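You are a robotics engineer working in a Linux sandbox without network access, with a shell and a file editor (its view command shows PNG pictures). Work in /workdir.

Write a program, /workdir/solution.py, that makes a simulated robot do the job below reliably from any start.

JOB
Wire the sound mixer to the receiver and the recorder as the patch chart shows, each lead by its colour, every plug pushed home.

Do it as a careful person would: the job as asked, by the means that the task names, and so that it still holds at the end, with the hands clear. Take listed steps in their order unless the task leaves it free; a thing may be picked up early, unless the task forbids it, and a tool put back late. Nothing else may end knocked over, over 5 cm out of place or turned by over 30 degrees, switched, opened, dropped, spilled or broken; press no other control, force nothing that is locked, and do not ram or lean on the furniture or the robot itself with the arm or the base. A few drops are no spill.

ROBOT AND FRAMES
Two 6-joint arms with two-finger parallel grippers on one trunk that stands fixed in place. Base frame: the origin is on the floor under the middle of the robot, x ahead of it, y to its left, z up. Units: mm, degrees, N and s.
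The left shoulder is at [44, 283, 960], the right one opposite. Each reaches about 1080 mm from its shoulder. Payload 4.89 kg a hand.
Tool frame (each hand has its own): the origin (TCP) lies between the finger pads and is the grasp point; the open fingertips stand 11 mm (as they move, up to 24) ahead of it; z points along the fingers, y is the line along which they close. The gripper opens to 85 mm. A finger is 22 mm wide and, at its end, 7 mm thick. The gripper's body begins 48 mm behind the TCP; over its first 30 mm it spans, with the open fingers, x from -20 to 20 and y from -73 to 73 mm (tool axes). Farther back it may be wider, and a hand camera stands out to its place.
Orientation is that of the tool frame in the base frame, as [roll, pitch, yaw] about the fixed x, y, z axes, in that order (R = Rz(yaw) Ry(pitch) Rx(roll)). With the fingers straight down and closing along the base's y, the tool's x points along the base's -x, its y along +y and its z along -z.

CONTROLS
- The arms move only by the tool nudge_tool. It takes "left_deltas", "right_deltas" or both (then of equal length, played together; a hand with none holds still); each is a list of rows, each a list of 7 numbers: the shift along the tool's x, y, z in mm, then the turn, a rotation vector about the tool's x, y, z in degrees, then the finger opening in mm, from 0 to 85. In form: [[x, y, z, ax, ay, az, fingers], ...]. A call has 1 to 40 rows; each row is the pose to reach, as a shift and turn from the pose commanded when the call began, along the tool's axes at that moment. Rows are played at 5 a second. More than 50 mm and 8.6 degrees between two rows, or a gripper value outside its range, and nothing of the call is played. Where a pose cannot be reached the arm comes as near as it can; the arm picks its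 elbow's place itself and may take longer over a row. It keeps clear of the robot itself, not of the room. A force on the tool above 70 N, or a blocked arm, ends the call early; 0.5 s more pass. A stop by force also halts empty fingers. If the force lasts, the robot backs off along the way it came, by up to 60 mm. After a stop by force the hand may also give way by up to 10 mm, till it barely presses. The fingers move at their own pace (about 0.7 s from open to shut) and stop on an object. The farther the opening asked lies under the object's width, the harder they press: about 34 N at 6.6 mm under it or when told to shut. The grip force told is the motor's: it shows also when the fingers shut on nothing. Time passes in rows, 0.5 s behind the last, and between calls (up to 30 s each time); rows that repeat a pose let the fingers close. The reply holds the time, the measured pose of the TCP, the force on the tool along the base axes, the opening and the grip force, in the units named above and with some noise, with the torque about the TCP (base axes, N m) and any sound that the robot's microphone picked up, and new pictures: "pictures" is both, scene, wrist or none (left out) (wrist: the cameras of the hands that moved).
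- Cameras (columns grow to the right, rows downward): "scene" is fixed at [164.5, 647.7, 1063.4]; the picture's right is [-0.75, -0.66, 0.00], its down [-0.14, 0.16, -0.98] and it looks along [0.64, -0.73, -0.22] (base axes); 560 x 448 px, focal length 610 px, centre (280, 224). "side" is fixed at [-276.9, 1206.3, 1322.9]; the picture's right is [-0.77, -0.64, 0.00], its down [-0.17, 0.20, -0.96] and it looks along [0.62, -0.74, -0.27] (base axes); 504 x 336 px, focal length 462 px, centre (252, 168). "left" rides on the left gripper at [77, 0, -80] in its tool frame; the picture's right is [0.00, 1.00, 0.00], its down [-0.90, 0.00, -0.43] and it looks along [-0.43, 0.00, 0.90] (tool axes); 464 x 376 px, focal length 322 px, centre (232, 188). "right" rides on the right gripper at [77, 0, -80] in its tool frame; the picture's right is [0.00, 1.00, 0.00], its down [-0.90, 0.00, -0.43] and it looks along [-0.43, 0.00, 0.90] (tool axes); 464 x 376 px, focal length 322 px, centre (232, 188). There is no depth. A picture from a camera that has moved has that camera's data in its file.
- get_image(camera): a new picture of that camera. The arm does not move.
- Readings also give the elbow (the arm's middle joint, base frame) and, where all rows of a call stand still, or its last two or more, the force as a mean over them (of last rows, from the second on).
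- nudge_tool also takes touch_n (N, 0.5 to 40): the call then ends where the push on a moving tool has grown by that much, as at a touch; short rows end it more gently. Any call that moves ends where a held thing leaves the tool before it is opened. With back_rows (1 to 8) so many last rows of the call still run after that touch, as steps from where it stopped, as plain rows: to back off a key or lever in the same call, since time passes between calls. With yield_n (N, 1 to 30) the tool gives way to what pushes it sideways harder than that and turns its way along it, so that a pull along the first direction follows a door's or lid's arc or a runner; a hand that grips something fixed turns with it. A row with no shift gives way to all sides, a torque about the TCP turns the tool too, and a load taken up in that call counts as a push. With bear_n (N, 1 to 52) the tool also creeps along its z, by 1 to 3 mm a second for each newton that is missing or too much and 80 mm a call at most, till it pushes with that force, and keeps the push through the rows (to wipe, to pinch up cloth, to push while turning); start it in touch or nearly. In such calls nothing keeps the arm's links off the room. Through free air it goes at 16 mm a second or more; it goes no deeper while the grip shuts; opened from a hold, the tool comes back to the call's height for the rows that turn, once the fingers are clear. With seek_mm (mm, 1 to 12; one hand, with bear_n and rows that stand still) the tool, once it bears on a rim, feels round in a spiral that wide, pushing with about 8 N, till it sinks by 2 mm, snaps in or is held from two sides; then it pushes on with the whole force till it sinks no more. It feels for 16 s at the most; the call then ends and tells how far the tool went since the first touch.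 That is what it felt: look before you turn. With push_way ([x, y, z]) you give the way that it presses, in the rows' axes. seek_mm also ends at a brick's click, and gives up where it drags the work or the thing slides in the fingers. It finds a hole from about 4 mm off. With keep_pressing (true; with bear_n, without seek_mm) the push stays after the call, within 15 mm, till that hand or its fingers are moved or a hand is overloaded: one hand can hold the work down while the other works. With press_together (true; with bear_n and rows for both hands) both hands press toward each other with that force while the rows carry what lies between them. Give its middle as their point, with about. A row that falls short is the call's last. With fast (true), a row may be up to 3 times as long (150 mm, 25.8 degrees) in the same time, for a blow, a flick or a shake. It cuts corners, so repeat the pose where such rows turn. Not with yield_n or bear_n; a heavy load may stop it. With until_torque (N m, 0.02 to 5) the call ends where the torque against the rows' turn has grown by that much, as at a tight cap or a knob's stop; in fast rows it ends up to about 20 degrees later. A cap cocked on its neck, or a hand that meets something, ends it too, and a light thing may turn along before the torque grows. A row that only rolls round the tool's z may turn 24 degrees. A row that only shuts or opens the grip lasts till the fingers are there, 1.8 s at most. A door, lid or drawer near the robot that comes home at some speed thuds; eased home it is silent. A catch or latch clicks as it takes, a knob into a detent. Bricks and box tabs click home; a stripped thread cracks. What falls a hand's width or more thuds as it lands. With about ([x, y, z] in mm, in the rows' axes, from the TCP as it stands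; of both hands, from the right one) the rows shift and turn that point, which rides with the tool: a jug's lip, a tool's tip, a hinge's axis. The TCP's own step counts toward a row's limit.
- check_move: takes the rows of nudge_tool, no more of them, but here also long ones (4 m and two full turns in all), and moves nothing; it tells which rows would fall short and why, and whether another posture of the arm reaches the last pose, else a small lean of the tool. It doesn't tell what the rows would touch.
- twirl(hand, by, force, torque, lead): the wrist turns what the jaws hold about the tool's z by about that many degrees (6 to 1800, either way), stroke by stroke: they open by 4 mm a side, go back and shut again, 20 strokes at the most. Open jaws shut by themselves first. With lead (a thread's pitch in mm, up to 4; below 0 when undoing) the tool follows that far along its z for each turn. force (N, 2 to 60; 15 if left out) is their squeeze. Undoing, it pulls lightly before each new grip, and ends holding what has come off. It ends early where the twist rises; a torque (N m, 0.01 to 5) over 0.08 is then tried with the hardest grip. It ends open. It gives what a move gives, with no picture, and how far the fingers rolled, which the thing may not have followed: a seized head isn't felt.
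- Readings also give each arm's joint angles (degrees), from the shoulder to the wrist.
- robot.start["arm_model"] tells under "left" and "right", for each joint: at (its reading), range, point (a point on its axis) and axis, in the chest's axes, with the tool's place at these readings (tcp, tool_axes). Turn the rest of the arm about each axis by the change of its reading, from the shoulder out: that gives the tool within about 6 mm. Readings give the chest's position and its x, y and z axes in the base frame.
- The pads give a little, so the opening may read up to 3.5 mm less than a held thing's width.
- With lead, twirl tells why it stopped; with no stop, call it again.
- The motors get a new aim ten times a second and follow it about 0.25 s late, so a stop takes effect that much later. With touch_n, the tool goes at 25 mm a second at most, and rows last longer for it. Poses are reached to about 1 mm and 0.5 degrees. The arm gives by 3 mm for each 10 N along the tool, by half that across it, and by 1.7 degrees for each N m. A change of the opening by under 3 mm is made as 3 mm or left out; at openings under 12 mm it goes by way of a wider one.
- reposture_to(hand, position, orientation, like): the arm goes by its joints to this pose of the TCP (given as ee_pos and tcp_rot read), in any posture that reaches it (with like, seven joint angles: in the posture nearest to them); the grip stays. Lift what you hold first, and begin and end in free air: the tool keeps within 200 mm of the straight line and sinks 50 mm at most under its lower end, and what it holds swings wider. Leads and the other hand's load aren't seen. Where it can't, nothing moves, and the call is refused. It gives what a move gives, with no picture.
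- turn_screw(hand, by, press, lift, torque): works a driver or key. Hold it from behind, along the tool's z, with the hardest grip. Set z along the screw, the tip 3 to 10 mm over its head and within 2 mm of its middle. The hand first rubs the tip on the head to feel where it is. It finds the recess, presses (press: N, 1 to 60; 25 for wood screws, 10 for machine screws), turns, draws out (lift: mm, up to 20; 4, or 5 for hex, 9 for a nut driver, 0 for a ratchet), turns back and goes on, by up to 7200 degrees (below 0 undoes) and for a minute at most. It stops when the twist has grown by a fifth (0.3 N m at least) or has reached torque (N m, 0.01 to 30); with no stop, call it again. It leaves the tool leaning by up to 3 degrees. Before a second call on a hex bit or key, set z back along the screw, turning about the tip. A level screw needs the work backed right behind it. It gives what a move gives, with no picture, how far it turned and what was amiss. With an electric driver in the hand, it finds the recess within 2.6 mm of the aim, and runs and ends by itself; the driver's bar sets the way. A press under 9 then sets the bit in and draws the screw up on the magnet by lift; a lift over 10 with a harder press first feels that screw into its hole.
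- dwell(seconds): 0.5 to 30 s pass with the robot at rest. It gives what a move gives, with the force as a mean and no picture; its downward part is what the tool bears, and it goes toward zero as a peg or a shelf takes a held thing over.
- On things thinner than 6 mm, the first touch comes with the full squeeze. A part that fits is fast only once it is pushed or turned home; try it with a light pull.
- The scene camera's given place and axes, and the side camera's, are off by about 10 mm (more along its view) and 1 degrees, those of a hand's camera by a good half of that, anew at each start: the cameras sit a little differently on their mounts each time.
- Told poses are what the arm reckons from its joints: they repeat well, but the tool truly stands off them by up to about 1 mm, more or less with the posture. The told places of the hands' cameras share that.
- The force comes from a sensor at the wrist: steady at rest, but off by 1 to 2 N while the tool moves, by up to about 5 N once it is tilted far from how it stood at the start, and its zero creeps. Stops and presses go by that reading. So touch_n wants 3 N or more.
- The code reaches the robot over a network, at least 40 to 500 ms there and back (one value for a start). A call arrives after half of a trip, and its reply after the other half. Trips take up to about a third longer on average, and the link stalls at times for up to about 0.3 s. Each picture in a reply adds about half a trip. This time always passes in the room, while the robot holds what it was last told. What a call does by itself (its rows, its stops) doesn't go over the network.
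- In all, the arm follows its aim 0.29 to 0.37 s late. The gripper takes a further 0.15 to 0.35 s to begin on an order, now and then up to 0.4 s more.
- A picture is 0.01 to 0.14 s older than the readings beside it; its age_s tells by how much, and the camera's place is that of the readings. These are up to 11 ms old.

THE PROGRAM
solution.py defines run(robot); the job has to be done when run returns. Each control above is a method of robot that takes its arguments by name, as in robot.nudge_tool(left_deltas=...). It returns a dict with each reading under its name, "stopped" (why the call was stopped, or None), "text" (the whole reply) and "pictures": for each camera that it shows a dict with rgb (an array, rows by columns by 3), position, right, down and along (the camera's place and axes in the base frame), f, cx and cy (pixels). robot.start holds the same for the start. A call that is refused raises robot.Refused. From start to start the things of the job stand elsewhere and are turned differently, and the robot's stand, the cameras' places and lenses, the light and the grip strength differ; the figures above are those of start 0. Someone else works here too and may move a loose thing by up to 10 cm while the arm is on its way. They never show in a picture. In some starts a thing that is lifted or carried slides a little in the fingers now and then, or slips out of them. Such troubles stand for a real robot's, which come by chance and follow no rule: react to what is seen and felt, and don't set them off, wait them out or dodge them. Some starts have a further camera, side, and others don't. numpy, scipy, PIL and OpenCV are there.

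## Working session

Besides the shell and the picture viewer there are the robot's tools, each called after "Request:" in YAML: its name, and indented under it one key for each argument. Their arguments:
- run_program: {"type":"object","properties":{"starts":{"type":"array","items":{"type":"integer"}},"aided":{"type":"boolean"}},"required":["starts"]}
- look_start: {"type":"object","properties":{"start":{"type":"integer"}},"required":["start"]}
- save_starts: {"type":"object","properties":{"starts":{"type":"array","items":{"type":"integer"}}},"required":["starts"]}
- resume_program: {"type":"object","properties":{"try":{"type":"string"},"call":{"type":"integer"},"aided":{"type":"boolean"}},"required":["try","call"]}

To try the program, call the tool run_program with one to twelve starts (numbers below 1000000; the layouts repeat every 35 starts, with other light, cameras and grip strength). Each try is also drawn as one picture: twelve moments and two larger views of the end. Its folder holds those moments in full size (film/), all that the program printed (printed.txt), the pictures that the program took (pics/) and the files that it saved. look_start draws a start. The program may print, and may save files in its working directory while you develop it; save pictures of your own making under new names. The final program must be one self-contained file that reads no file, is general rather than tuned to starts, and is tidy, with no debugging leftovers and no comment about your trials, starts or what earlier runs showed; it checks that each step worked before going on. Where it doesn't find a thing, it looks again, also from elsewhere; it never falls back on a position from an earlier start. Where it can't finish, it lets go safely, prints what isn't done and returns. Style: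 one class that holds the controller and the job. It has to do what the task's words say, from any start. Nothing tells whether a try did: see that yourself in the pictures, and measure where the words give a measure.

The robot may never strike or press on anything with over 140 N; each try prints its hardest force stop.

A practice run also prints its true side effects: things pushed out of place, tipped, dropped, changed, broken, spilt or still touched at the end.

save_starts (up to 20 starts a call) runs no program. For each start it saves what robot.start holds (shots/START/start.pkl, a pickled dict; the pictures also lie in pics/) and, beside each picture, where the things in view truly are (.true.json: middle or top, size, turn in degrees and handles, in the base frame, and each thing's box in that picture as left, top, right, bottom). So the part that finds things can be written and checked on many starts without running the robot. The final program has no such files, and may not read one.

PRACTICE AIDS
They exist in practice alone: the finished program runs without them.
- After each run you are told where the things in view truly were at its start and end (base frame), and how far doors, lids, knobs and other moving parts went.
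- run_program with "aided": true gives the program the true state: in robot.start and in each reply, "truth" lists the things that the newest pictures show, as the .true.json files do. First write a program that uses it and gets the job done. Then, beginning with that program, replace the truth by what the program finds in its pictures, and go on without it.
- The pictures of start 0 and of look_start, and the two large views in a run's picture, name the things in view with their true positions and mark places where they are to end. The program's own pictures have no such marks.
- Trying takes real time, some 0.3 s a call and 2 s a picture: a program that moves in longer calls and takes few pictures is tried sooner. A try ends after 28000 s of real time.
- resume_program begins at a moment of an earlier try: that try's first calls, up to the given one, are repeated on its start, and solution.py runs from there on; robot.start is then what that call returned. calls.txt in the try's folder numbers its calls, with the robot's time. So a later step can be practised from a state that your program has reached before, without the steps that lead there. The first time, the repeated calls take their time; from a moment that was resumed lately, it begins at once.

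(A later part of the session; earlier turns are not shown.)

View /workdir/dev/o.png

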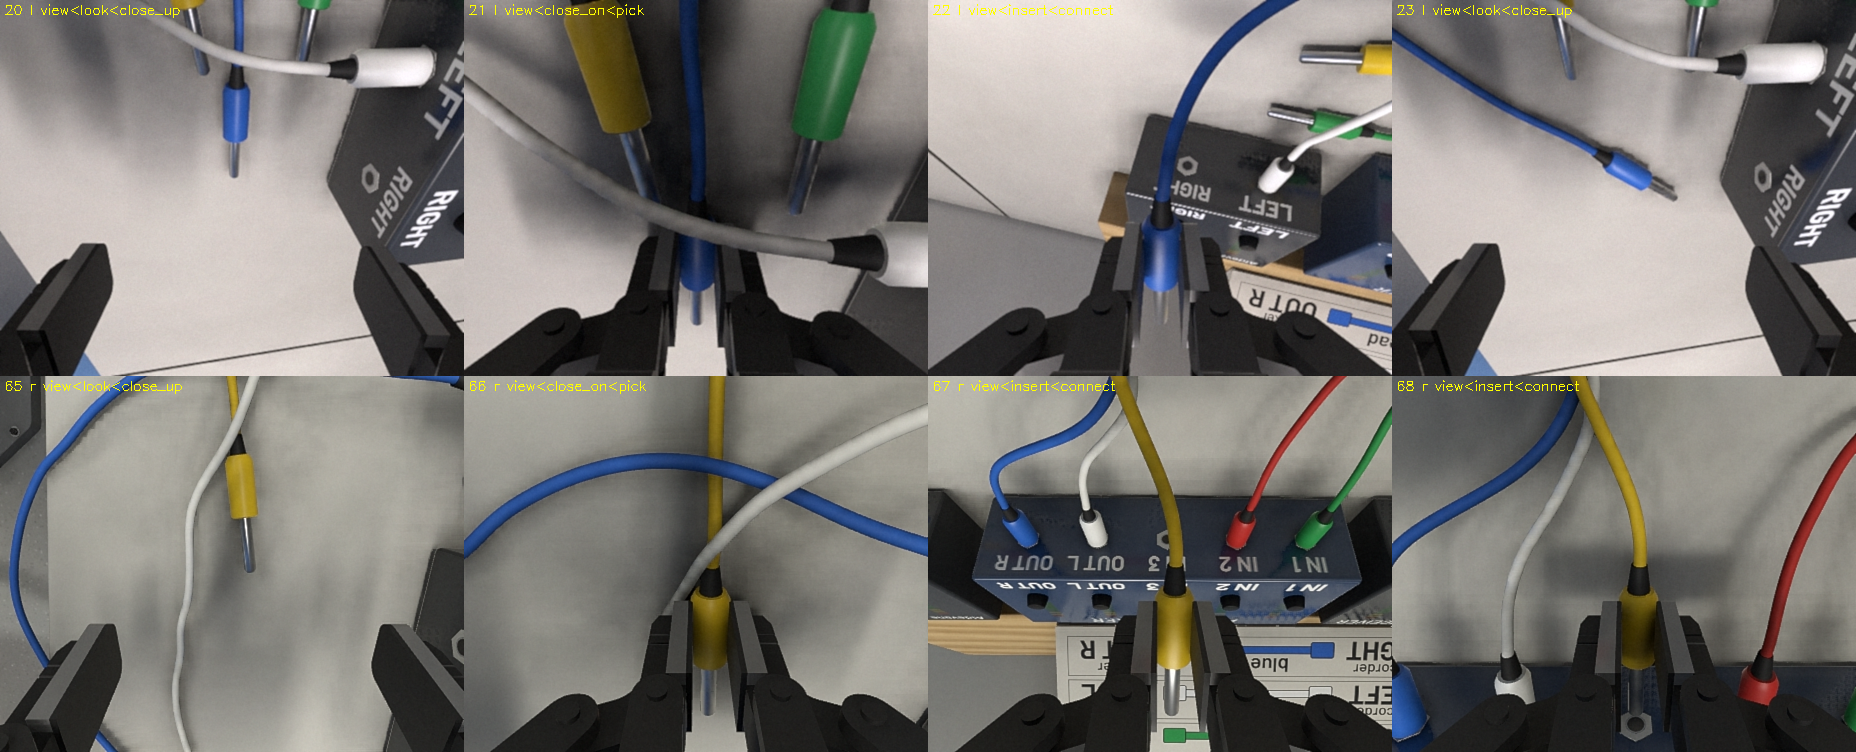

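Request:
run_program:
  starts: [86,121,156,98,133,84,91,75,102,92,78,76]
  aided: true

```text
start 86: the program ran to its end; ended at 1084 s after 493 calls; force stops 0; side effects: none; picture: runs/015_start86/film.png
truly, at the start (base frame, mm): red jack lead middle [699.0, 69.0, 743.0]; red jack plug middle [711.0, 302.0, 747.0], turned -2.0 degrees; red jack plug middle [688.0, -163.0, 747.0], turned -2.0 degrees; yellow jack lead middle [645.0, 92.0, 743.0]; yellow jack plug middle [665.0, 324.0, 747.0], turned -2.0 degrees; yellow jack plug middle [590.0, -133.0, 747.0], turned -179.0 degrees; green jack lead middle [757.0, 74.0, 743.0]; green jack plug middle [754.0, 307.0, 747.0], turned 4.0 degrees; green jack plug middle [731.0, -157.0, 747.0], turned -13.0 degrees; white jack lead middle [660.0, -51.0, 743.0]; white jack plug middle [687.0, 180.0, 747.0], turned -6.0 degrees; white jack plug middle [633.0, -283.0, 747.0], turned -6.0 degrees; blue jack lead middle [777.0, -109.0, 744.0]; blue jack plug middle [745.0, 122.0, 747.0], turned -78.0 degrees; blue jack plug middle [806.0, -340.0, 747.0], turned 6.0 degrees; microphone receiver middle [870.0, 260.0, 780.0], turned -90.0 degrees
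truly, at the end (base frame, mm): red jack lead middle [694.0, 184.0, 760.0]; red jack plug middle [806.0, 310.0, 780.0], turned -90.0 degrees; red jack plug middle [806.0, 67.0, 780.0], turned -126.0 degrees; yellow jack lead middle [692.0, 134.0, 766.0]; yellow jack plug middle [806.0, 259.0, 780.0], turned 89.0 degrees; yellow jack plug middle [806.0, 17.0, 780.0], turned 110.0 degrees; green jack lead middle [680.0, 158.0, 760.0]; green jack plug middle [806.0, 210.0, 780.0], turned -46.0 degrees; green jack plug middle [806.0, 117.0, 780.0], turned 91.0 degrees; white jack lead middle [679.0, -96.0, 760.0]; white jack plug middle [806.0, -33.0, 780.0], turned -74.0 degrees; white jack plug middle [802.0, -162.0, 780.0], turned -106.0 degrees; blue jack lead middle [675.0, -145.0, 762.0]; blue jack plug middle [793.0, -221.0, 780.0], turned -97.0 degrees; blue jack plug middle [806.0, -83.0, 780.0], turned 97.0 degrees; battery box middle [680.0, -845.0, 754.0], turned -98.0 degrees

start 121: the program ran to its end; ended at 1214 s after 513 calls; force stops 0; side effects: none; picture: runs/015_start121/film.png
truly, at the start (base frame, mm): red jack lead middle [699.0, 69.0, 743.0]; red jack plug middle [711.0, 302.0, 747.0], turned -2.0 degrees; red jack plug middle [688.0, -163.0, 747.0], turned -2.0 degrees; yellow jack lead middle [645.0, 92.0, 743.0]; yellow jack plug middle [665.0, 324.0, 747.0], turned -2.0 degrees; yellow jack plug middle [590.0, -133.0, 747.0], turned -179.0 degrees; green jack lead middle [757.0, 74.0, 743.0]; green jack plug middle [754.0, 307.0, 747.0], turned 4.0 degrees; green jack plug middle [731.0, -157.0, 747.0], turned -13.0 degrees; white jack lead middle [660.0, -51.0, 743.0]; white jack plug middle [687.0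, 180.0, 747.0], turned -6.0 degrees; white jack plug middle [633.0, -283.0, 747.0], turned -6.0 degrees; blue jack lead middle [777.0, -109.0, 744.0]; blue jack plug middle [745.0, 122.0, 747.0], turned -78.0 degrees; blue jack plug middle [806.0, -340.0, 747.0], turned 6.0 degrees; microphone receiver middle [870.0, 260.0, 780.0], turned -90.0 degrees
truly, at the end (base frame, mm): red jack lead middle [693.0, 183.0, 760.0]; red jack plug middle [806.0, 309.0, 780.0], turned -89.0 degrees; red jack plug middle [806.0, 67.0, 780.0], turned -113.0 degrees; yellow jack lead middle [692.0, 134.0, 765.0]; yellow jack plug middle [806.0, 260.0, 780.0], turned -57.0 degrees; yellow jack plug middle [806.0, 17.0, 780.0], turned -157.0 degrees; green jack lead middle [680.0, 159.0, 760.0]; green jack plug middle [806.0, 210.0, 780.0], turned -75.0 degrees; green jack plug middle [806.0, 117.0, 780.0], turned 93.0 degrees; white jack lead middle [683.0, -114.0, 760.0]; white jack plug middle [806.0, -33.0, 780.0], turned 70.0 degrees; white jack plug middle [806.0, -184.0, 780.0], turned -116.0 degrees; blue jack lead middle [683.0, -166.0, 761.0]; blue jack plug middle [806.0, -244.0, 780.0], turned 88.0 degrees; blue jack plug middle [806.0, -83.0, 780.0], turned 92.0 degrees; battery box middle [680.0, -845.0, 754.0], turned -98.0 degrees

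start 156: the program ran to its end; ended at 1166 s after 479 calls; force stops 0; side effects: none; picture: runs/015_start156/film.png
truly, at the start (base frame, mm): red jack lead middle [699.0, 69.0, 743.0]; red jack plug middle [711.0, 302.0, 747.0], turned -2.0 degrees; red jack plug middle [688.0, -163.0, 747.0], turned -2.0 degrees; yellow jack lead middle [645.0, 92.0, 743.0]; yellow jack plug middle [665.0, 324.0, 747.0], turned -2.0 degrees; yellow jack plug middle [590.0, -133.0, 747.0], turned -179.0 degrees; green jack lead middle [757.0, 74.0, 743.0]; green jack plug middle [754.0, 307.0, 747.0], turned 4.0 degrees; green jack plug middle [731.0, -157.0, 747.0], turned -13.0 degrees; white jack lead middle [660.0, -51.0, 743.0]; white jack plug middle [687.0, 180.0, 747.0], turned -6.0 degrees; white jack plug middle [633.0, -283.0, 747.0], turned -6.0 degrees; blue jack lead middle [777.0, -109.0, 744.0]; blue jack plug middle [745.0, 122.0, 747.0], turned -78.0 degrees; blue jack plug middle [806.0, -340.0, 747.0], turned 6.0 degrees; sound recorder middle [862.0, -214.0, 780.0], turned -88.0 degrees
truly, at the end (base frame, mm): red jack lead middle [694.0, 184.0, 760.0]; red jack plug middle [806.0, 310.0, 780.0], turned -89.0 degrees; red jack plug middle [806.0, 67.0, 780.0], turned 125.0 degrees; yellow jack lead middle [693.0, 135.0, 761.0]; yellow jack plug middle [806.0, 260.0, 780.0], turned -56.0 degrees; yellow jack plug middle [806.0, 17.0, 780.0], turned 101.0 degrees; green jack lead middle [680.0, 156.0, 761.0]; green jack plug middle [806.0, 210.0, 780.0], turned -69.0 degrees; green jack plug middle [806.0, 117.0, 780.0], turned 104.0 degrees; white jack lead middle [683.0, -115.0, 760.0]; white jack plug middle [806.0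, -33.0, 780.0], turned 52.0 degrees; white jack plug middle [806.0, -185.0, 780.0], turned 103.0 degrees; blue jack lead middle [683.0, -166.0, 760.0]; blue jack plug middle [806.0, -245.0, 780.0], turned 90.0 degrees; blue jack plug middle [806.0, -83.0, 780.0], turned 91.0 degrees; battery box middle [680.0, -845.0, 754.0], turned -98.0 degrees

start 98: the program ran to its end; ended at 1103 s after 434 calls; force stops 0; side effects: none; picture: runs/015_start98/film.png
truly, at the start (base frame, mm): red jack lead middle [702.0, 128.0, 743.0]; red jack plug middle [706.0, 361.0, 747.0], turned 0.0 degrees; red jack plug middle [698.0, -105.0, 747.0], turned 0.0 degrees; yellow jack lead middle [626.0, 19.0, 743.0]; yellow jack plug middle [628.0, 252.0, 747.0], turned 0.0 degrees; yellow jack plug middle [625.0, -214.0, 747.0], turned 0.0 degrees; green jack lead middle [782.0, -7.0, 743.0]; green jack plug middle [786.0, 226.0, 747.0], turned -1.0 degrees; green jack plug middle [777.0, -240.0, 747.0], turned -1.0 degrees; white jack lead middle [672.0, -26.0, 743.0]; white jack plug middle [675.0, 207.0, 747.0], turned 0.0 degrees; white jack plug middle [669.0, -259.0, 747.0], turned 0.0 degrees; blue jack lead middle [729.0, -31.0, 743.0]; blue jack plug middle [734.0, 202.0, 747.0], turned -1.0 degrees; blue jack plug middle [724.0, -264.0, 747.0], turned -1.0 degrees; sound recorder middle [865.0, -239.0, 780.0], turned -91.0 degrees
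truly, at the end (base frame, mm): red jack lead middle [695.0, 180.0, 760.0]; red jack plug middle [806.0, 310.0, 780.0], turned -89.0 degrees; red jack plug middle [806.0, 60.0, 780.0], turned -91.0 degrees; yellow jack lead middle [695.0, 131.0, 761.0]; yellow jack plug middle [806.0, 260.0, 780.0], turned -89.0 degrees; yellow jack plug middle [806.0, 10.0, 780.0], turned 123.0 degrees; green jack lead middle [680.0, 153.0, 761.0]; green jack plug middle [806.0, 210.0, 780.0], turned -81.0 degrees; green jack plug middle [806.0, 110.0, 780.0], turned 91.0 degrees; white jack lead middle [683.0, -128.0, 761.0]; white jack plug middle [806.0, -40.0, 780.0], turned -76.0 degrees; white jack plug middle [806.0, -209.0, 780.0], turned -112.0 degrees; blue jack lead middle [684.0, -185.0, 760.0]; blue jack plug middle [806.0, -90.0, 780.0], turned 31.0 degrees; blue jack plug middle [806.0, -268.0, 780.0], turned -92.0 degrees; battery box middle [680.0, -845.0, 754.0], turned -98.0 degrees

start 133: the program ran to its end; ended at 962 s after 393 calls; force stops 0; side effects: none; picture: runs/015_start133/film.png
truly, at the start (base frame, mm): red jack lead middle [702.0, 128.0, 743.0]; red jack plug middle [706.0, 361.0, 747.0], turned 0.0 degrees; red jack plug middle [698.0, -105.0, 747.0], turned 0.0 degrees; yellow jack lead middle [626.0, 20.0, 743.0]; yellow jack plug middle [628.0, 253.0, 747.0], turned 0.0 degrees; yellow jack plug middle [625.0, -213.0, 747.0], turned 0.0 degrees; green jack lead middle [782.0, -7.0, 743.0]; green jack plug middle [786.0, 226.0, 747.0], turned -1.0 degrees; green jack plug middle [777.0, -240.0, 747.0], turned -1.0 degrees; white jack lead middle [672.0, -26.0, 743.0]; white jack plug middle [675.0, 207.0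, 747.0], turned 0.0 degrees; white jack plug middle [669.0, -259.0, 747.0], turned 0.0 degrees; blue jack lead middle [729.0, -30.0, 743.0]; blue jack plug middle [734.0, 203.0, 747.0], turned -1.0 degrees; blue jack plug middle [724.0, -263.0, 747.0], turned -1.0 degrees; microphone receiver middle [870.0, 260.0, 780.0], turned -90.0 degrees
truly, at the end (base frame, mm): red jack lead middle [695.0, 179.0, 760.0]; red jack plug middle [806.0, 310.0, 780.0], turned -89.0 degrees; red jack plug middle [806.0, 60.0, 780.0], turned 111.0 degrees; yellow jack lead middle [695.0, 132.0, 761.0]; yellow jack plug middle [806.0, 260.0, 780.0], turned -61.0 degrees; yellow jack plug middle [806.0, 10.0, 780.0], turned 138.0 degrees; green jack lead middle [680.0, 154.0, 761.0]; green jack plug middle [806.0, 210.0, 780.0], turned -73.0 degrees; green jack plug middle [806.0, 110.0, 780.0], turned 92.0 degrees; white jack lead middle [683.0, -128.0, 760.0]; white jack plug middle [806.0, -40.0, 780.0], turned -26.0 degrees; white jack plug middle [806.0, -209.0, 780.0], turned -98.0 degrees; blue jack lead middle [685.0, -186.0, 760.0]; blue jack plug middle [806.0, -90.0, 780.0], turned -16.0 degrees; blue jack plug middle [806.0, -269.0, 780.0], turned -101.0 degrees; battery box middle [680.0, -845.0, 754.0], turned -98.0 degrees

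start 84: the program ran to its end; ended at 1043 s after 457 calls; force stops 0; side effects: none; picture: runs/015_start84/film.png
truly, at the start (base frame, mm): red jack lead middle [758.0, 115.0, 743.0]; red jack plug middle [755.0, 348.0, 747.0], turned 1.0 degrees; red jack plug middle [766.0, -118.0, 747.0], turned 3.0 degrees; yellow jack lead middle [677.0, 122.0, 743.0]; yellow jack plug middle [680.0, 355.0, 747.0], turned 1.0 degrees; yellow jack plug middle [674.0, -111.0, 747.0], turned 0.0 degrees; green jack lead middle [832.0, 19.0, 743.0]; green jack plug middle [828.0, 252.0, 747.0], turned 1.0 degrees; green jack plug middle [836.0, -214.0, 747.0], turned 1.0 degrees; white jack lead middle [720.0, -81.0, 746.0]; white jack plug middle [660.0, 138.0, 748.0], turned 0.0 degrees; white jack plug middle [737.0, -312.0, 747.0], turned 4.0 degrees; blue jack lead middle [734.0, 14.0, 744.0]; blue jack plug middle [726.0, 246.0, 747.0], turned 6.0 degrees; blue jack plug middle [752.0, -217.0, 747.0], turned 4.0 degrees; microphone receiver middle [920.0, 260.0, 780.0], turned -90.0 degrees
truly, at the end (base frame, mm): red jack lead middle [745.0, 179.0, 760.0]; red jack plug middle [856.0, 309.0, 780.0], turned -88.0 degrees; red jack plug middle [856.0, 60.0, 780.0], turned -145.0 degrees; yellow jack lead middle [745.0, 132.0, 761.0]; yellow jack plug middle [856.0, 259.0, 780.0], turned 12.0 degrees; yellow jack plug middle [856.0, 10.0, 780.0], turned 104.0 degrees; green jack lead middle [730.0, 154.0, 761.0]; green jack plug middle [856.0, 209.0, 780.0], turned 64.0 degrees; green jack plug middle [856.0, 110.0, 780.0], turned 91.0 degrees; white jack lead middle [733.0, -124.0, 760.0]; white jack plug middle [856.0, -200.0, 780.0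], turned 84.0 degrees; white jack plug middle [856.0, -40.0, 780.0], turned -92.0 degrees; blue jack lead middle [734.0, -185.0, 760.0]; blue jack plug middle [856.0, -90.0, 780.0], turned 88.0 degrees; blue jack plug middle [856.0, -260.0, 780.0], turned 169.0 degrees

start 91: the program ran to its end; ended at 840 s after 400 calls; force stops 0; side effects: none; picture: runs/015_start91/film.png
truly, at the start (base frame, mm): red jack lead middle [743.0, 6.0, 743.0]; red jack plug middle [739.0, 239.0, 747.0], turned 2.0 degrees; red jack plug middle [746.0, -227.0, 747.0], turned 2.0 degrees; yellow jack lead middle [680.0, 53.0, 743.0]; yellow jack plug middle [677.0, 286.0, 747.0], turned 1.0 degrees; yellow jack plug middle [683.0, -180.0, 747.0], turned 1.0 degrees; green jack lead middle [832.0, 6.0, 743.0]; green jack plug middle [834.0, 239.0, 747.0], turned 0.0 degrees; green jack plug middle [830.0, -227.0, 747.0], turned 0.0 degrees; white jack lead middle [727.0, -87.0, 743.0]; white jack plug middle [728.0, 146.0, 747.0], turned 0.0 degrees; white jack plug middle [727.0, -320.0, 747.0], turned 0.0 degrees; blue jack lead middle [802.0, -162.0, 743.0]; blue jack plug middle [801.0, 71.0, 747.0], turned 1.0 degrees; blue jack plug middle [801.0, -395.0, 747.0], turned 1.0 degrees
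truly, at the end (base frame, mm): red jack lead middle [744.0, 132.0, 760.0]; red jack plug middle [856.0, 259.0, 780.0], turned -89.0 degrees; red jack plug middle [856.0, 13.0, 780.0], turned -122.0 degrees; yellow jack lead middle [743.0, 82.0, 766.0]; yellow jack plug middle [856.0, 209.0, 780.0], turned -63.0 degrees; yellow jack plug middle [856.0, -37.0, 780.0], turned 92.0 degrees; green jack lead middle [730.0, 108.0, 760.0]; green jack plug middle [856.0, 160.0, 780.0], turned -69.0 degrees; green jack plug middle [856.0, 63.0, 780.0], turned 91.0 degrees; white jack lead middle [732.0, -169.0, 761.0]; white jack plug middle [856.0, -87.0, 780.0], turned -52.0 degrees; white jack plug middle [856.0, -241.0, 780.0], turned -129.0 degrees; blue jack lead middle [733.0, -221.0, 760.0]; blue jack plug middle [856.0, -137.0, 780.0], turned 88.0 degrees; blue jack plug middle [856.0, -300.0, 780.0], turned 123.0 degrees

start 75: the program ran to its end; ended at 995 s after 447 calls; force stops 0; side effects: none; picture: runs/015_start75/film.png
truly, at the start (base frame, mm): red jack lead middle [742.0, 7.0, 743.0]; red jack plug middle [737.0, 240.0, 747.0], turned 3.0 degrees; red jack plug middle [729.0, -225.0, 747.0], turned -4.0 degrees; yellow jack lead middle [687.0, 9.0, 743.0]; yellow jack plug middle [677.0, 242.0, 747.0], turned 3.0 degrees; yellow jack plug middle [697.0, -224.0, 747.0], turned 3.0 degrees; green jack lead middle [829.0, -3.0, 743.0]; green jack plug middle [835.0, 230.0, 747.0], turned -1.0 degrees; green jack plug middle [822.0, -236.0, 747.0], turned -1.0 degrees; white jack lead middle [726.0, -88.0, 743.0]; white jack plug middle [733.0, 145.0, 747.0], turned -2.0 degrees; white jack plug middle [718.0, -321.0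, 747.0], turned -1.0 degrees; blue jack lead middle [769.0, -139.0, 743.0]; blue jack plug middle [777.0, 93.0, 747.0], turned -1.0 degrees; blue jack plug middle [761.0, -372.0, 747.0], turned -1.0 degrees; sound recorder middle [913.0, -283.0, 780.0], turned -88.0 degrees
truly, at the end (base frame, mm): red jack lead middle [745.0, 130.0, 760.0]; red jack plug middle [856.0, 260.0, 780.0], turned -89.0 degrees; red jack plug middle [856.0, 10.0, 780.0], turned 133.0 degrees; yellow jack lead middle [745.0, 81.0, 761.0]; yellow jack plug middle [856.0, 210.0, 780.0], turned -37.0 degrees; yellow jack plug middle [856.0, -40.0, 780.0], turned 92.0 degrees; green jack lead middle [730.0, 103.0, 761.0]; green jack plug middle [856.0, 160.0, 780.0], turned 65.0 degrees; green jack plug middle [856.0, 60.0, 780.0], turned 92.0 degrees; white jack lead middle [733.0, -176.0, 759.0]; white jack plug middle [856.0, -254.0, 780.0], turned 80.0 degrees; white jack plug middle [856.0, -90.0, 780.0], turned -93.0 degrees; blue jack lead middle [737.0, -244.0, 759.0]; blue jack plug middle [856.0, -140.0, 780.0], turned 76.0 degrees; blue jack plug middle [856.0, -313.0, 780.0], turned -146.0 degrees

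start 102: the program ran to its end; ended at 1093 s after 465 calls; force stops 0; side effects: none; picture: runs/015_start102/film.png
truly, at the start (base frame, mm): red jack lead middle [769.0, 132.0, 743.0]; red jack plug middle [783.0, 365.0, 747.0], turned -1.0 degrees; red jack plug middle [755.0, -101.0, 747.0], turned -3.0 degrees; yellow jack lead middle [677.0, 130.0, 743.0]; yellow jack plug middle [671.0, 363.0, 747.0], turned 2.0 degrees; yellow jack plug middle [683.0, -103.0, 747.0], turned 2.0 degrees; green jack lead middle [829.0, 142.0, 745.0]; green jack plug middle [822.0, 375.0, 747.0], turned -5.0 degrees; green jack plug middle [840.0, -91.0, 747.0], turned -175.0 degrees; white jack lead middle [712.0, 52.0, 743.0]; white jack plug middle [710.0, 285.0, 747.0], turned 1.0 degrees; white jack plug middle [713.0, -181.0, 747.0], turned 1.0 degrees; blue jack lead middle [826.0, 4.0, 745.0]; blue jack plug middle [787.0, 229.0, 747.0], turned 17.0 degrees; blue jack plug middle [802.0, -225.0, 747.0], turned 167.0 degrees; microphone receiver middle [920.0, 310.0, 780.0], turned -90.0 degrees
truly, at the end (base frame, mm): red jack lead middle [745.0, 230.0, 759.0]; red jack plug middle [856.0, 359.0, 780.0], turned -17.0 degrees; red jack plug middle [856.0, 110.0, 780.0], turned 118.0 degrees; yellow jack lead middle [745.0, 181.0, 761.0]; yellow jack plug middle [856.0, 310.0, 780.0], turned 56.0 degrees; yellow jack plug middle [856.0, 60.0, 780.0], turned 116.0 degrees; green jack lead middle [730.0, 205.0, 763.0]; green jack plug middle [856.0, 160.0, 780.0], turned -90.0 degrees; green jack plug middle [856.0, 260.0, 780.0], turned -91.0 degrees; white jack lead middle [733.0, -73.0, 760.0]; white jack plug middle [856.0, 10.0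, 780.0], turned 88.0 degrees; white jack plug middle [856.0, -150.0, 780.0], turned 114.0 degrees; blue jack lead middle [735.0, -135.0, 759.0]; blue jack plug middle [856.0, -210.0, 780.0], turned 47.0 degrees; blue jack plug middle [856.0, -40.0, 780.0], turned -109.0 degrees; battery box middle [730.0, -795.0, 754.0], turned -98.0 degrees

start 92: the program ran to its end; ended at 859 s after 410 calls; force stops 0; side effects: none; picture: runs/015_start92/film.png
truly, at the start (base frame, mm): red jack lead middle [760.0, 13.0, 744.0]; red jack plug middle [759.0, 246.0, 747.0], turned -86.0 degrees; red jack plug middle [773.0, -219.0, 747.0], turned 8.0 degrees; yellow jack lead middle [747.0, 127.0, 743.0]; yellow jack plug middle [809.0, 352.0, 747.0], turned -13.0 degrees; yellow jack plug middle [684.0, -97.0, 747.0], turned -14.0 degrees; green jack lead middle [814.0, 25.0, 743.0]; green jack plug middle [819.0, 258.0, 747.0], turned -1.0 degrees; green jack plug middle [809.0, -208.0, 747.0], turned -1.0 degrees; white jack lead middle [751.0, -176.0, 743.0]; white jack plug middle [749.0, 57.0, 747.0], turned -3.0 degrees; white jack plug middle [772.0, -408.0, 747.0], turned 8.0 degrees; blue jack lead middle [791.0, -63.0, 743.0]; blue jack plug middle [795.0, 169.0, 747.0], turned 0.0 degrees; blue jack plug middle [787.0, -296.0, 747.0], turned 0.0 degrees; microphone receiver middle [915.0, 206.0, 780.0], turned -89.0 degrees
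truly, at the end (base frame, mm): red jack lead middle [743.0, 129.0, 765.0]; red jack plug middle [856.0, 256.0, 780.0], turned -9.0 degrees; red jack plug middle [856.0, 10.0, 780.0], turned 99.0 degrees; yellow jack lead middle [744.0, 79.0, 759.0]; yellow jack plug middle [856.0, 206.0, 780.0], turned 30.0 degrees; yellow jack plug middle [856.0, -40.0, 780.0], turned 93.0 degrees; green jack lead middle [730.0, 107.0, 759.0]; green jack plug middle [856.0, 156.0, 780.0], turned 74.0 degrees; green jack plug middle [856.0, 60.0, 780.0], turned 92.0 degrees; white jack lead middle [733.0, -175.0, 761.0]; white jack plug middle [856.0, -90.0, 780.0], turned 73.0 degrees; white jack plug middle [856.0, -250.0, 780.0], turned -97.0 degrees; blue jack lead middle [733.0, -228.0, 760.0]; blue jack plug middle [856.0, -140.0, 780.0], turned -7.0 degrees; blue jack plug middle [856.0, -310.0, 780.0], turned -152.0 degrees

start 78: the program ran to its end; ended at 1863 s after 812 calls; force stops 0; side effects: none; picture: runs/015_start78/film.png
truly, at the start (base frame, mm): red jack lead middle [736.0, 33.0, 743.0]; red jack plug middle [723.0, 266.0, 747.0], turned 3.0 degrees; red jack plug middle [745.0, -200.0, 747.0], turned 13.0 degrees; yellow jack lead middle [707.0, 9.0, 745.0]; yellow jack plug middle [691.0, 240.0, 747.0], turned 2.0 degrees; yellow jack plug middle [773.0, -210.0, 747.0], turned -62.0 degrees; green jack lead middle [827.0, 34.0, 745.0]; green jack plug middle [826.0, 267.0, 747.0], turned 0.0 degrees; green jack plug middle [814.0, -198.0, 747.0], turned -179.0 degrees; white jack lead middle [713.0, -110.0, 744.0]; white jack plug middle [773.0, 114.0, 747.0], turned -30.0 degrees; white jack plug middle [683.0, -341.0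, 747.0], turned -4.0 degrees; blue jack lead middle [810.0, -137.0, 744.0]; blue jack plug middle [805.0, 95.0, 747.0], turned -38.0 degrees; blue jack plug middle [810.0, -369.0, 747.0], turned 0.0 degrees; sound recorder middle [916.0, -270.0, 780.0], turned -89.0 degrees
truly, at the end (base frame, mm): red jack lead middle [743.0, 134.0, 762.0]; red jack plug middle [856.0, 260.0, 780.0], turned -89.0 degrees; red jack plug middle [856.0, 17.0, 780.0], turned -95.0 degrees; yellow jack lead middle [744.0, 86.0, 757.0]; yellow jack plug middle [856.0, 210.0, 780.0], turned -89.0 degrees; yellow jack plug middle [852.0, -33.0, 780.0], turned 92.0 degrees; green jack lead middle [789.0, -12.0, 769.0]; green jack plug middle [856.0, 67.0, 780.0], turned -88.0 degrees; green jack plug middle [849.0, 28.0, 757.0], turned 14.0 degrees; white jack lead middle [733.0, -171.0, 762.0]; white jack plug middle [856.0, -239.0, 780.0], turned -65.0 degrees; white jack plug middle [856.0, -83.0, 780.0], turned -134.0 degrees; blue jack lead middle [736.0, -140.0, 762.0]; blue jack plug middle [746.0, -25.0, 756.0], turned -157.0 degrees; blue jack plug middle [856.0, -133.0, 780.0], turned 93.0 degrees
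Not done: the yellow plug is not known to be home in IN 3 of the mixer.
Not done: the green plug is not known to be home in BOOM of the receiver.
Not done: the blue plug is not known to be home in RIGHT of the recorder.

start 76: the program ran to its end; ended at 1034 s after 459 calls; force stops 0; side effects: none; picture: runs/015_start76/film.png
truly, at the start (base frame, mm): red jack lead middle [760.0, -43.0, 743.0]; red jack plug middle [760.0, 190.0, 747.0], turned 1.0 degrees; red jack plug middle [759.0, -276.0, 747.0], turned 5.0 degrees; yellow jack lead middle [696.0, 6.0, 743.0]; yellow jack plug middle [697.0, 239.0, 747.0], turned 0.0 degrees; yellow jack plug middle [696.0, -227.0, 747.0], turned 0.0 degrees; green jack lead middle [791.0, -7.0, 744.0]; green jack plug middle [802.0, 224.0, 747.0], turned 2.0 degrees; green jack plug middle [723.0, -226.0, 747.0], turned 146.0 degrees; white jack lead middle [712.0, -206.0, 743.0]; white jack plug middle [722.0, 27.0, 747.0], turned 9.0 degrees; white jack plug middle [701.0, -439.0, 747.0], turned -2.0 degrees; blue jack lead middle [776.0, -169.0, 747.0]; blue jack plug middle [679.0, 39.0, 747.0], turned 30.0 degrees; blue jack plug middle [808.0, -396.0, 747.0], turned 177.0 degrees; sound recorder middle [910.0, -343.0, 780.0], turned -93.0 degrees
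truly, at the end (base frame, mm): red jack lead middle [747.0, 85.0, 759.0]; red jack plug middle [856.0, 219.0, 780.0], turned -82.0 degrees; red jack plug middle [856.0, -40.0, 780.0], turned 92.0 degrees; yellow jack lead middle [747.0, 36.0, 761.0]; yellow jack plug middle [856.0, 169.0, 780.0], turned -89.0 degrees; yellow jack plug middle [856.0, -90.0, 780.0], turned -103.0 degrees; green jack lead middle [730.0, 60.0, 761.0]; green jack plug middle [856.0, 119.0, 780.0], turned 17.0 degrees; green jack plug middle [856.0, 9.0, 780.0], turned 170.0 degrees; white jack lead middle [733.0, -229.0, 760.0]; white jack plug middle [856.0, -141.0, 780.0], turned -85.0 degrees; white jack plug middle [855.0, -311.0, 780.0], turned -94.0 degrees; blue jack lead middle [733.0, -279.0, 764.0]; blue jack plug middle [854.0, -370.0, 780.0], turned -91.0 degrees; blue jack plug middle [856.0, -190.0, 780.0], turned -90.0 degrees
```

```bash
cd /workdir && wc -l dev/p*.py dev/devwrap.py && cat dev/p1_head.py dev/p2_nuts.py
```

```text
  167 dev/p1_head.py
  114 dev/p2_nuts.py
  176 dev/p3_plugs.py
  900 dev/p4_ctl.py
   18 dev/pv.py
   36 dev/devwrap.py
 1411 total
"""Wires the sound mixer to the receiver and the recorder as the patch chart shows.

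Units are mm, degrees and N. A hand's pose is [x, y, z, yaw, roll, tilt]: at zero angles the
fingers point down and a held plug points along +x; roll turns the hand about that plug and
tilt leans it back toward the cord. A plug's place is [x, y, z, yaw] of its barrel's middle.
A box's place is [x, y, yaw] of the middle of its front, yaw pointing into the box.
"""
from itertools import product
from types import SimpleNamespace

import cv2
import numpy as np
from scipy import ndimage
from scipy.optimize import least_squares
from scipy.spatial.transform import Rotation

# The patch chart: each lead's colour, with its socket on the mixer and its other socket.
CHART = {
    'red': (('mixer', 'IN 2'), ('receiver', 'HOST')),
    'yellow': (('mixer', 'IN 3'), ('receiver', 'GUEST')),
    'green': (('mixer', 'IN 1'), ('receiver', 'BOOM')),
    'white': (('mixer', 'OUT L'), ('recorder', 'LEFT')),
    'blue': (('mixer', 'OUT R'), ('recorder', 'RIGHT')),
}
# How far each socket lies to the left of the middle of its box.
SOCKETS = {
    'mixer': {'IN 1': 100, 'IN 2': 50, 'IN 3': 0, 'OUT L': -50, 'OUT R': -100},
    'receiver': {'HOST': 50, 'GUEST': 0, 'BOOM': -50},
    'recorder': {'LEFT': 30, 'RIGHT': -30},
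}
BOX_WIDTH = {'mixer': 270, 'receiver': 170, 'recorder': 140}
BOX_DEPTH, BOX_HEIGHT, SOCKET_HEIGHT = 120, 70, 40
KNOB_DEPTH, KNOB_RADIUS, KNOB_HEIGHT = 36, 8, 81
USUAL_TABLE_Z = 740.0
# How much table there is in front of the boxes.
TABLE_DEPTH = 218.0

# A plug, along its axis from the barrel's middle: black boot, coloured barrel, bare pin.
BOOT_END, BARREL_END, PIN_END = -25.0, 15.0, 45.0
BARREL_RADIUS, PIN_RADIUS, CORD_LENGTH = 6.7, 3.0, 400.0
HUES = {'red': 0, 'yellow': 52, 'green': 135, 'blue': 220}

FINGERTIP = 24.2
UP = np.array([0.0, 0.0, 1.0])
HANDS = ('left', 'right')
# Changes of [yaw, roll, tilt] that may bring a view within reach, the slightest first.
VIEW_CHANGES = sorted(product((0, 25, -25, 50, -50, 90, -90, 135, -135, 180), (0, 10, -10, 20, -20, 30, -30), (0, 10, 20, 30, 40)),
                      key=lambda change: np.abs(change) @ [0.4, 1.0, 0.8])


# ---------------------------------------------------------------------------- geometry

def heading(yaw):
    """The level unit vector(s) at this yaw."""
    yaw = np.radians(yaw)
    return np.stack([np.cos(yaw), np.sin(yaw), np.zeros_like(yaw)], -1)


def bearing(vector):
    return np.degrees(np.arctan2(vector[..., 1], vector[..., 0]))


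def wrap(angle):
    return (angle + 180.0) % 360.0 - 180.0


def unit(vector):
    return vector / np.linalg.norm(vector, axis=-1, keepdims=True)


def ramp(value, low, high):
    return np.clip((value - low) / (high - low), 0.0, 1.0)


def tool_axes(angles):
    """The tool's axes, as columns, for [yaw, roll, tilt]."""
    yaw, roll, tilt = angles
    return Rotation.from_euler('ZXY', [yaw, roll, 180.0 - tilt], degrees=True).as_matrix()


def climb(score, start, steps, shrink=(1, 0.5, 0.25, 0.12)):
    """A pattern search for the best of score(), which rates many rows of parameters at once."""
    moves = np.stack(np.meshgrid(*[(0, -s, s) if s else (0,) for s in steps]), -1).reshape(-1, len(steps))
    best = np.array(start, float)
    for scale in shrink:
        for _ in range(8):
            trials = best + scale * moves
            scores = score(trials)
            best = trials[scores.argmax()]
            if scores.argmax() == 0:
                break
    return best, float(scores.max())


# ---------------------------------------------------------------------------- pictures

def make_view(picture, mount=np.zeros(6)):
    """A picture with its camera's pose, corrected by the mounting error [shift, turn]."""
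    left, _, right = np.linalg.svd(np.array([picture['right'], picture['down'], picture['along']]).T)
    axes = left @ right
    return SimpleNamespace(
        rgb=picture['rgb'], f=picture['f'], centre=np.array([picture['cx'], picture['cy']]),
        eye=picture['position'] + axes @ mount[:3],
        axes=axes @ Rotation.from_rotvec(mount[3:], degrees=True).as_matrix())


def project(view, points):
    local = (points - view.eye) @ view.axes
    return local[..., :2] / np.maximum(local[..., 2:], 1.0) * view.f + view.centre


def on_level(view, pixels, z):
    """Where the rays through these pixels meet the level z."""
    flat = (pixels - view.centre) / view.f
    rays = np.concatenate([flat, np.ones_like(flat[..., :1])], -1) @ view.axes.T
    return view.eye + rays * (z - view.eye[2]) / np.minimum(rays[..., 2:], -0.05)


def in_picture(view, points, margin=0):
    pixels = project(view, points)
    return np.all((pixels >= margin) & (pixels < np.array(view.rgb.shape[1::-1]) - margin), axis=-1)


def in_sight(view, points):
    """True for points that a hand's camera shows and that its open fingers do not hide."""
    flat = (project(view, points) - view.centre) / view.f
    return in_picture(view, points) & ((np.abs(flat[..., 0]) < 0.32) | (flat[..., 1] < 0.13))


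def sample(view, image, points):
    """The image's values where a 2-D array of points shows; zero outside the picture."""
    pixels = project(view, points).astype(np.float32)
    return cv2.remap(image, pixels[..., 0], pixels[..., 1], cv2.INTER_LINEAR)


def peaks(image, size, least):
    """Pixels (column, row) of the image's local maxima, the highest first."""
    rows, columns = np.nonzero((image == ndimage.maximum_filter(image, size)) & (image > least))
    return np.stack([columns, rows], -1)[np.argsort(-image[rows, columns])].astype(float)


def correlation(values, pattern):
    values = values - values.mean(-1, keepdims=True)
    return values @ unit(pattern - pattern.mean()) / (np.linalg.norm(values, axis=-1) + 20.0)


def grey(view):
    return view.rgb.astype(np.float32).mean(2)


def balanced_hsv(view):
    """Hue, saturation and value, after making the pale surroundings neutral."""
    rgb = view.rgb.astype(np.float32) + 1.0
    top, bottom = rgb.max(2), rgb.min(2)
    pale = (bottom > 0.65 * top) & (top > np.percentile(top, 50))
    if pale.sum() > 500:
        cast = np.median(rgb[pale] / top[pale][:, None], axis=0)
        rgb = (rgb / cast).astype(np.float32)
    return cv2.split(cv2.cvtColor(rgb, cv2.COLOR_RGB2HSV))


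def colour_maps(view):
    """For each of the four bright lead colours, how well each pixel shows it (0 to 1)."""
    hue, saturation, value = balanced_hsv(view)
    vivid = ramp(saturation, 0.25, 0.55) * ramp(value, 25, 50)
    return {colour: (vivid * ramp(np.abs(wrap(hue - middle)), *((15, 8) if colour == 'yellow' else (35, 20)))
                     ).astype(np.float32) for colour, middle in HUES.items()}


# ---------------------------------------------------------------------------- sockets

def nut_pattern():
    """Points on a box's front round a socket (left, up) and how bright its hex nut makes them."""
    left, up = np.mgrid[-12:12.1:0.8, -12:12.1:0.8].reshape(2, -1)
    near = np.hypot(left, up) < 12.5
    left, up = left[near], up[near]
    flats = np.abs(heading(np.array([0.0, 60.0, 120.0]))[:, :2] @ [left, up]).max(0)
    return left, up, ramp(flats, 8.0, 6.8) * ramp(np.hypot(left, up), 3.1, 4.3)


NUT_LEFT, NUT_UP, NUT_SHADE = nut_pattern()


def find_nuts(view, yaw, z):
    """The sockets' nuts in a picture: pixel, point at the height z, match and blueness of each."""
    image = grey(view)
    spread = NUT_LEFT[:, None] * heading(yaw + 90.0) + NUT_UP[:, None] * UP

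    def match(pixels):
        return correlation(sample(view, image, on_level(view, pixels, z)[:, None] + spread), NUT_SHADE)

    holes = np.vstack([peaks(cv2.GaussianBlur(image, (0, 0), 2.2 * size) - cv2.GaussianBlur(image, (0, 0), size),
                             3, 1.5) for size in (1.2, 2.2)])
    nuts = []
    for hole in holes[match(holes) > 0.4] if len(holes) else []:
        pixel, quality = climb(match, hole, (1, 1))
        point = on_level(view, pixel, z)
        if quality > 0.72 and all(np.linalg.norm(point - nut.point) > 8 for nut in nuts):
            red, _, blue = np.median(sample(view, view.rgb, (point + 1.5 * spread)[None])[0], axis=0)
            nuts.append(SimpleNamespace(pixel=pixel, point=point, quality=quality, blue=(blue + 2) / (red + 2)))
    return nuts


def socket_points(name, place, z):
    """The box's socket mouths from left to right."""
    return np.array([*place[:2], z]) + np.outer(list(SOCKETS[name].values()), heading(place[2] + 90.0))


def match_row(nuts, name, yaw):
    """The box's place and {socket's index: nut}, if its row of sockets is among the nuts."""
    nuts = [nut for nut in nuts if (nut.blue > 1.1 if name == 'mixer' else nut.blue < 1.3)]
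    span = np.ptp(list(SOCKETS[name].values()))
    best, best_total = None, 0.0
    for first in nuts:
        for last in nuts:
            across = first.point - last.point
            if abs(np.linalg.norm(across) - span) > 0.07 * span + 2 or abs(wrap(bearing(across) - 90 - yaw)) > 30:
                continue
            row = {}
            for index, point in enumerate(np.linspace(first.point, last.point, len(SOCKETS[name]))):
                row.update({index: nut for nut in nuts if np.linalg.norm(nut.point - point) < 5})
            total = sum(nut.quality for nut in row.values())
            if len(row) >= 0.75 * len(SOCKETS[name]) and total > best_total:
                middle = (first.point + last.point) / 2
                best, best_total = (np.array([*middle[:2], wrap(bearing(across) - 90)]), row), total
    return best


def ink(view):
    """The picture's thin bright strokes: lettering, without the shading behind it."""
    return cv2.morphologyEx(grey(view), cv2.MORPH_TOPHAT, np.ones((9, 9), np.uint8))


def label_band(name, places, z, extra=0):
    """For each place, a grid (up, left) of points over the lettering above the box's sockets."""
    half = BOX_WIDTH[name] // 2 - 10 + extra
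    up, left = np.mgrid[11:28:1.5, -half:half + 1:1.0]
    middles = np.c_[places[:, :2], np.full(len(places), z)]
    return middles[:, None, None] + left[..., None] * heading(places[:, 2] + 90.0)[:, None, None] + up[..., None] * UP


def locate_box(view, name, label, empty, near, z, reach):
    """The place within reach of near where the box's lettering and its empty sockets fit best, and the match."""
    image, shade = ink(view), grey(view)

    def match(places):
        return correlation(sample(view, image, label_band(name, places, z).reshape(len(places), -1, 3)), label.ravel())

    def fine_match(places):
        middles, lefts = np.c_[places[:, :2], np.full(len(places), z)], heading(places[:, 2] + 90.0)
        nuts = [middles[:, None] + (left + NUT_LEFT)[:, None] * lefts[:, None] + NUT_UP[:, None] * UP for left in empty]
        return match(places) + sum(np.maximum(correlation(sample(view, shade, nut), NUT_SHADE), 0) ** 4 for nut in nuts)

    start, best = near, -1.0
    for turn in np.arange(-(reach // 20), reach // 20 + 1) * 4.0:
        for depth in np.arange(-reach, reach + 1, 4.0):
            place = near + [*(depth * heading(near[2] + turn))[:2], turn]
            band = sample(view, image, label_band(name, place[None], z, reach)[0])
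            scores = cv2.matchTemplate(band + np.float32(0.01) * (np.arange(band.shape[1]) % 2).astype(np.float32), label, cv2.TM_CCOEFF_NORMED)[0]
            if scores.max() > best:
                start, best = place + [*((scores.argmax() - reach) * heading(place[2] + 90.0))[:2], 0], scores.max()
    place, quality = climb(match, start, (1.5, 1.5, 1.2))
    return climb(fine_match, place, (1.0, 1.0, 0.8))[0], quality


def lead_stretch(view, z):
    """The middle, the yaw across and the length of the longest red, green or yellow streak at the level z."""
    x, y = np.mgrid[100:1200:3.0, -1000:1000:3.0]
    grid = np.stack([x, y, np.full_like(x, z)], -1)
    maps = colour_maps(view)
    best = None, None, 0.0
    for colour in ('red', 'green', 'yellow'):
        streaks, count = ndimage.label(ndimage.binary_dilation(sample(view, maps[colour], grid) > 0.3, iterations=4))
        for index in range(1, count + 1):
            points = grid[streaks == index]
            spread, axes = np.linalg.eigh(np.cov(points[:, :2].T))
            length, width = np.sqrt(12 * spread[::-1])
            if width < 0.25 * length and best[2] < length < 1.8 * CORD_LENGTH:
                middle = points.mean(0)
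                best = middle, bearing(axes[:, 0] * np.sign(axes[:, 0] @ middle[:2])), length
    return best
```

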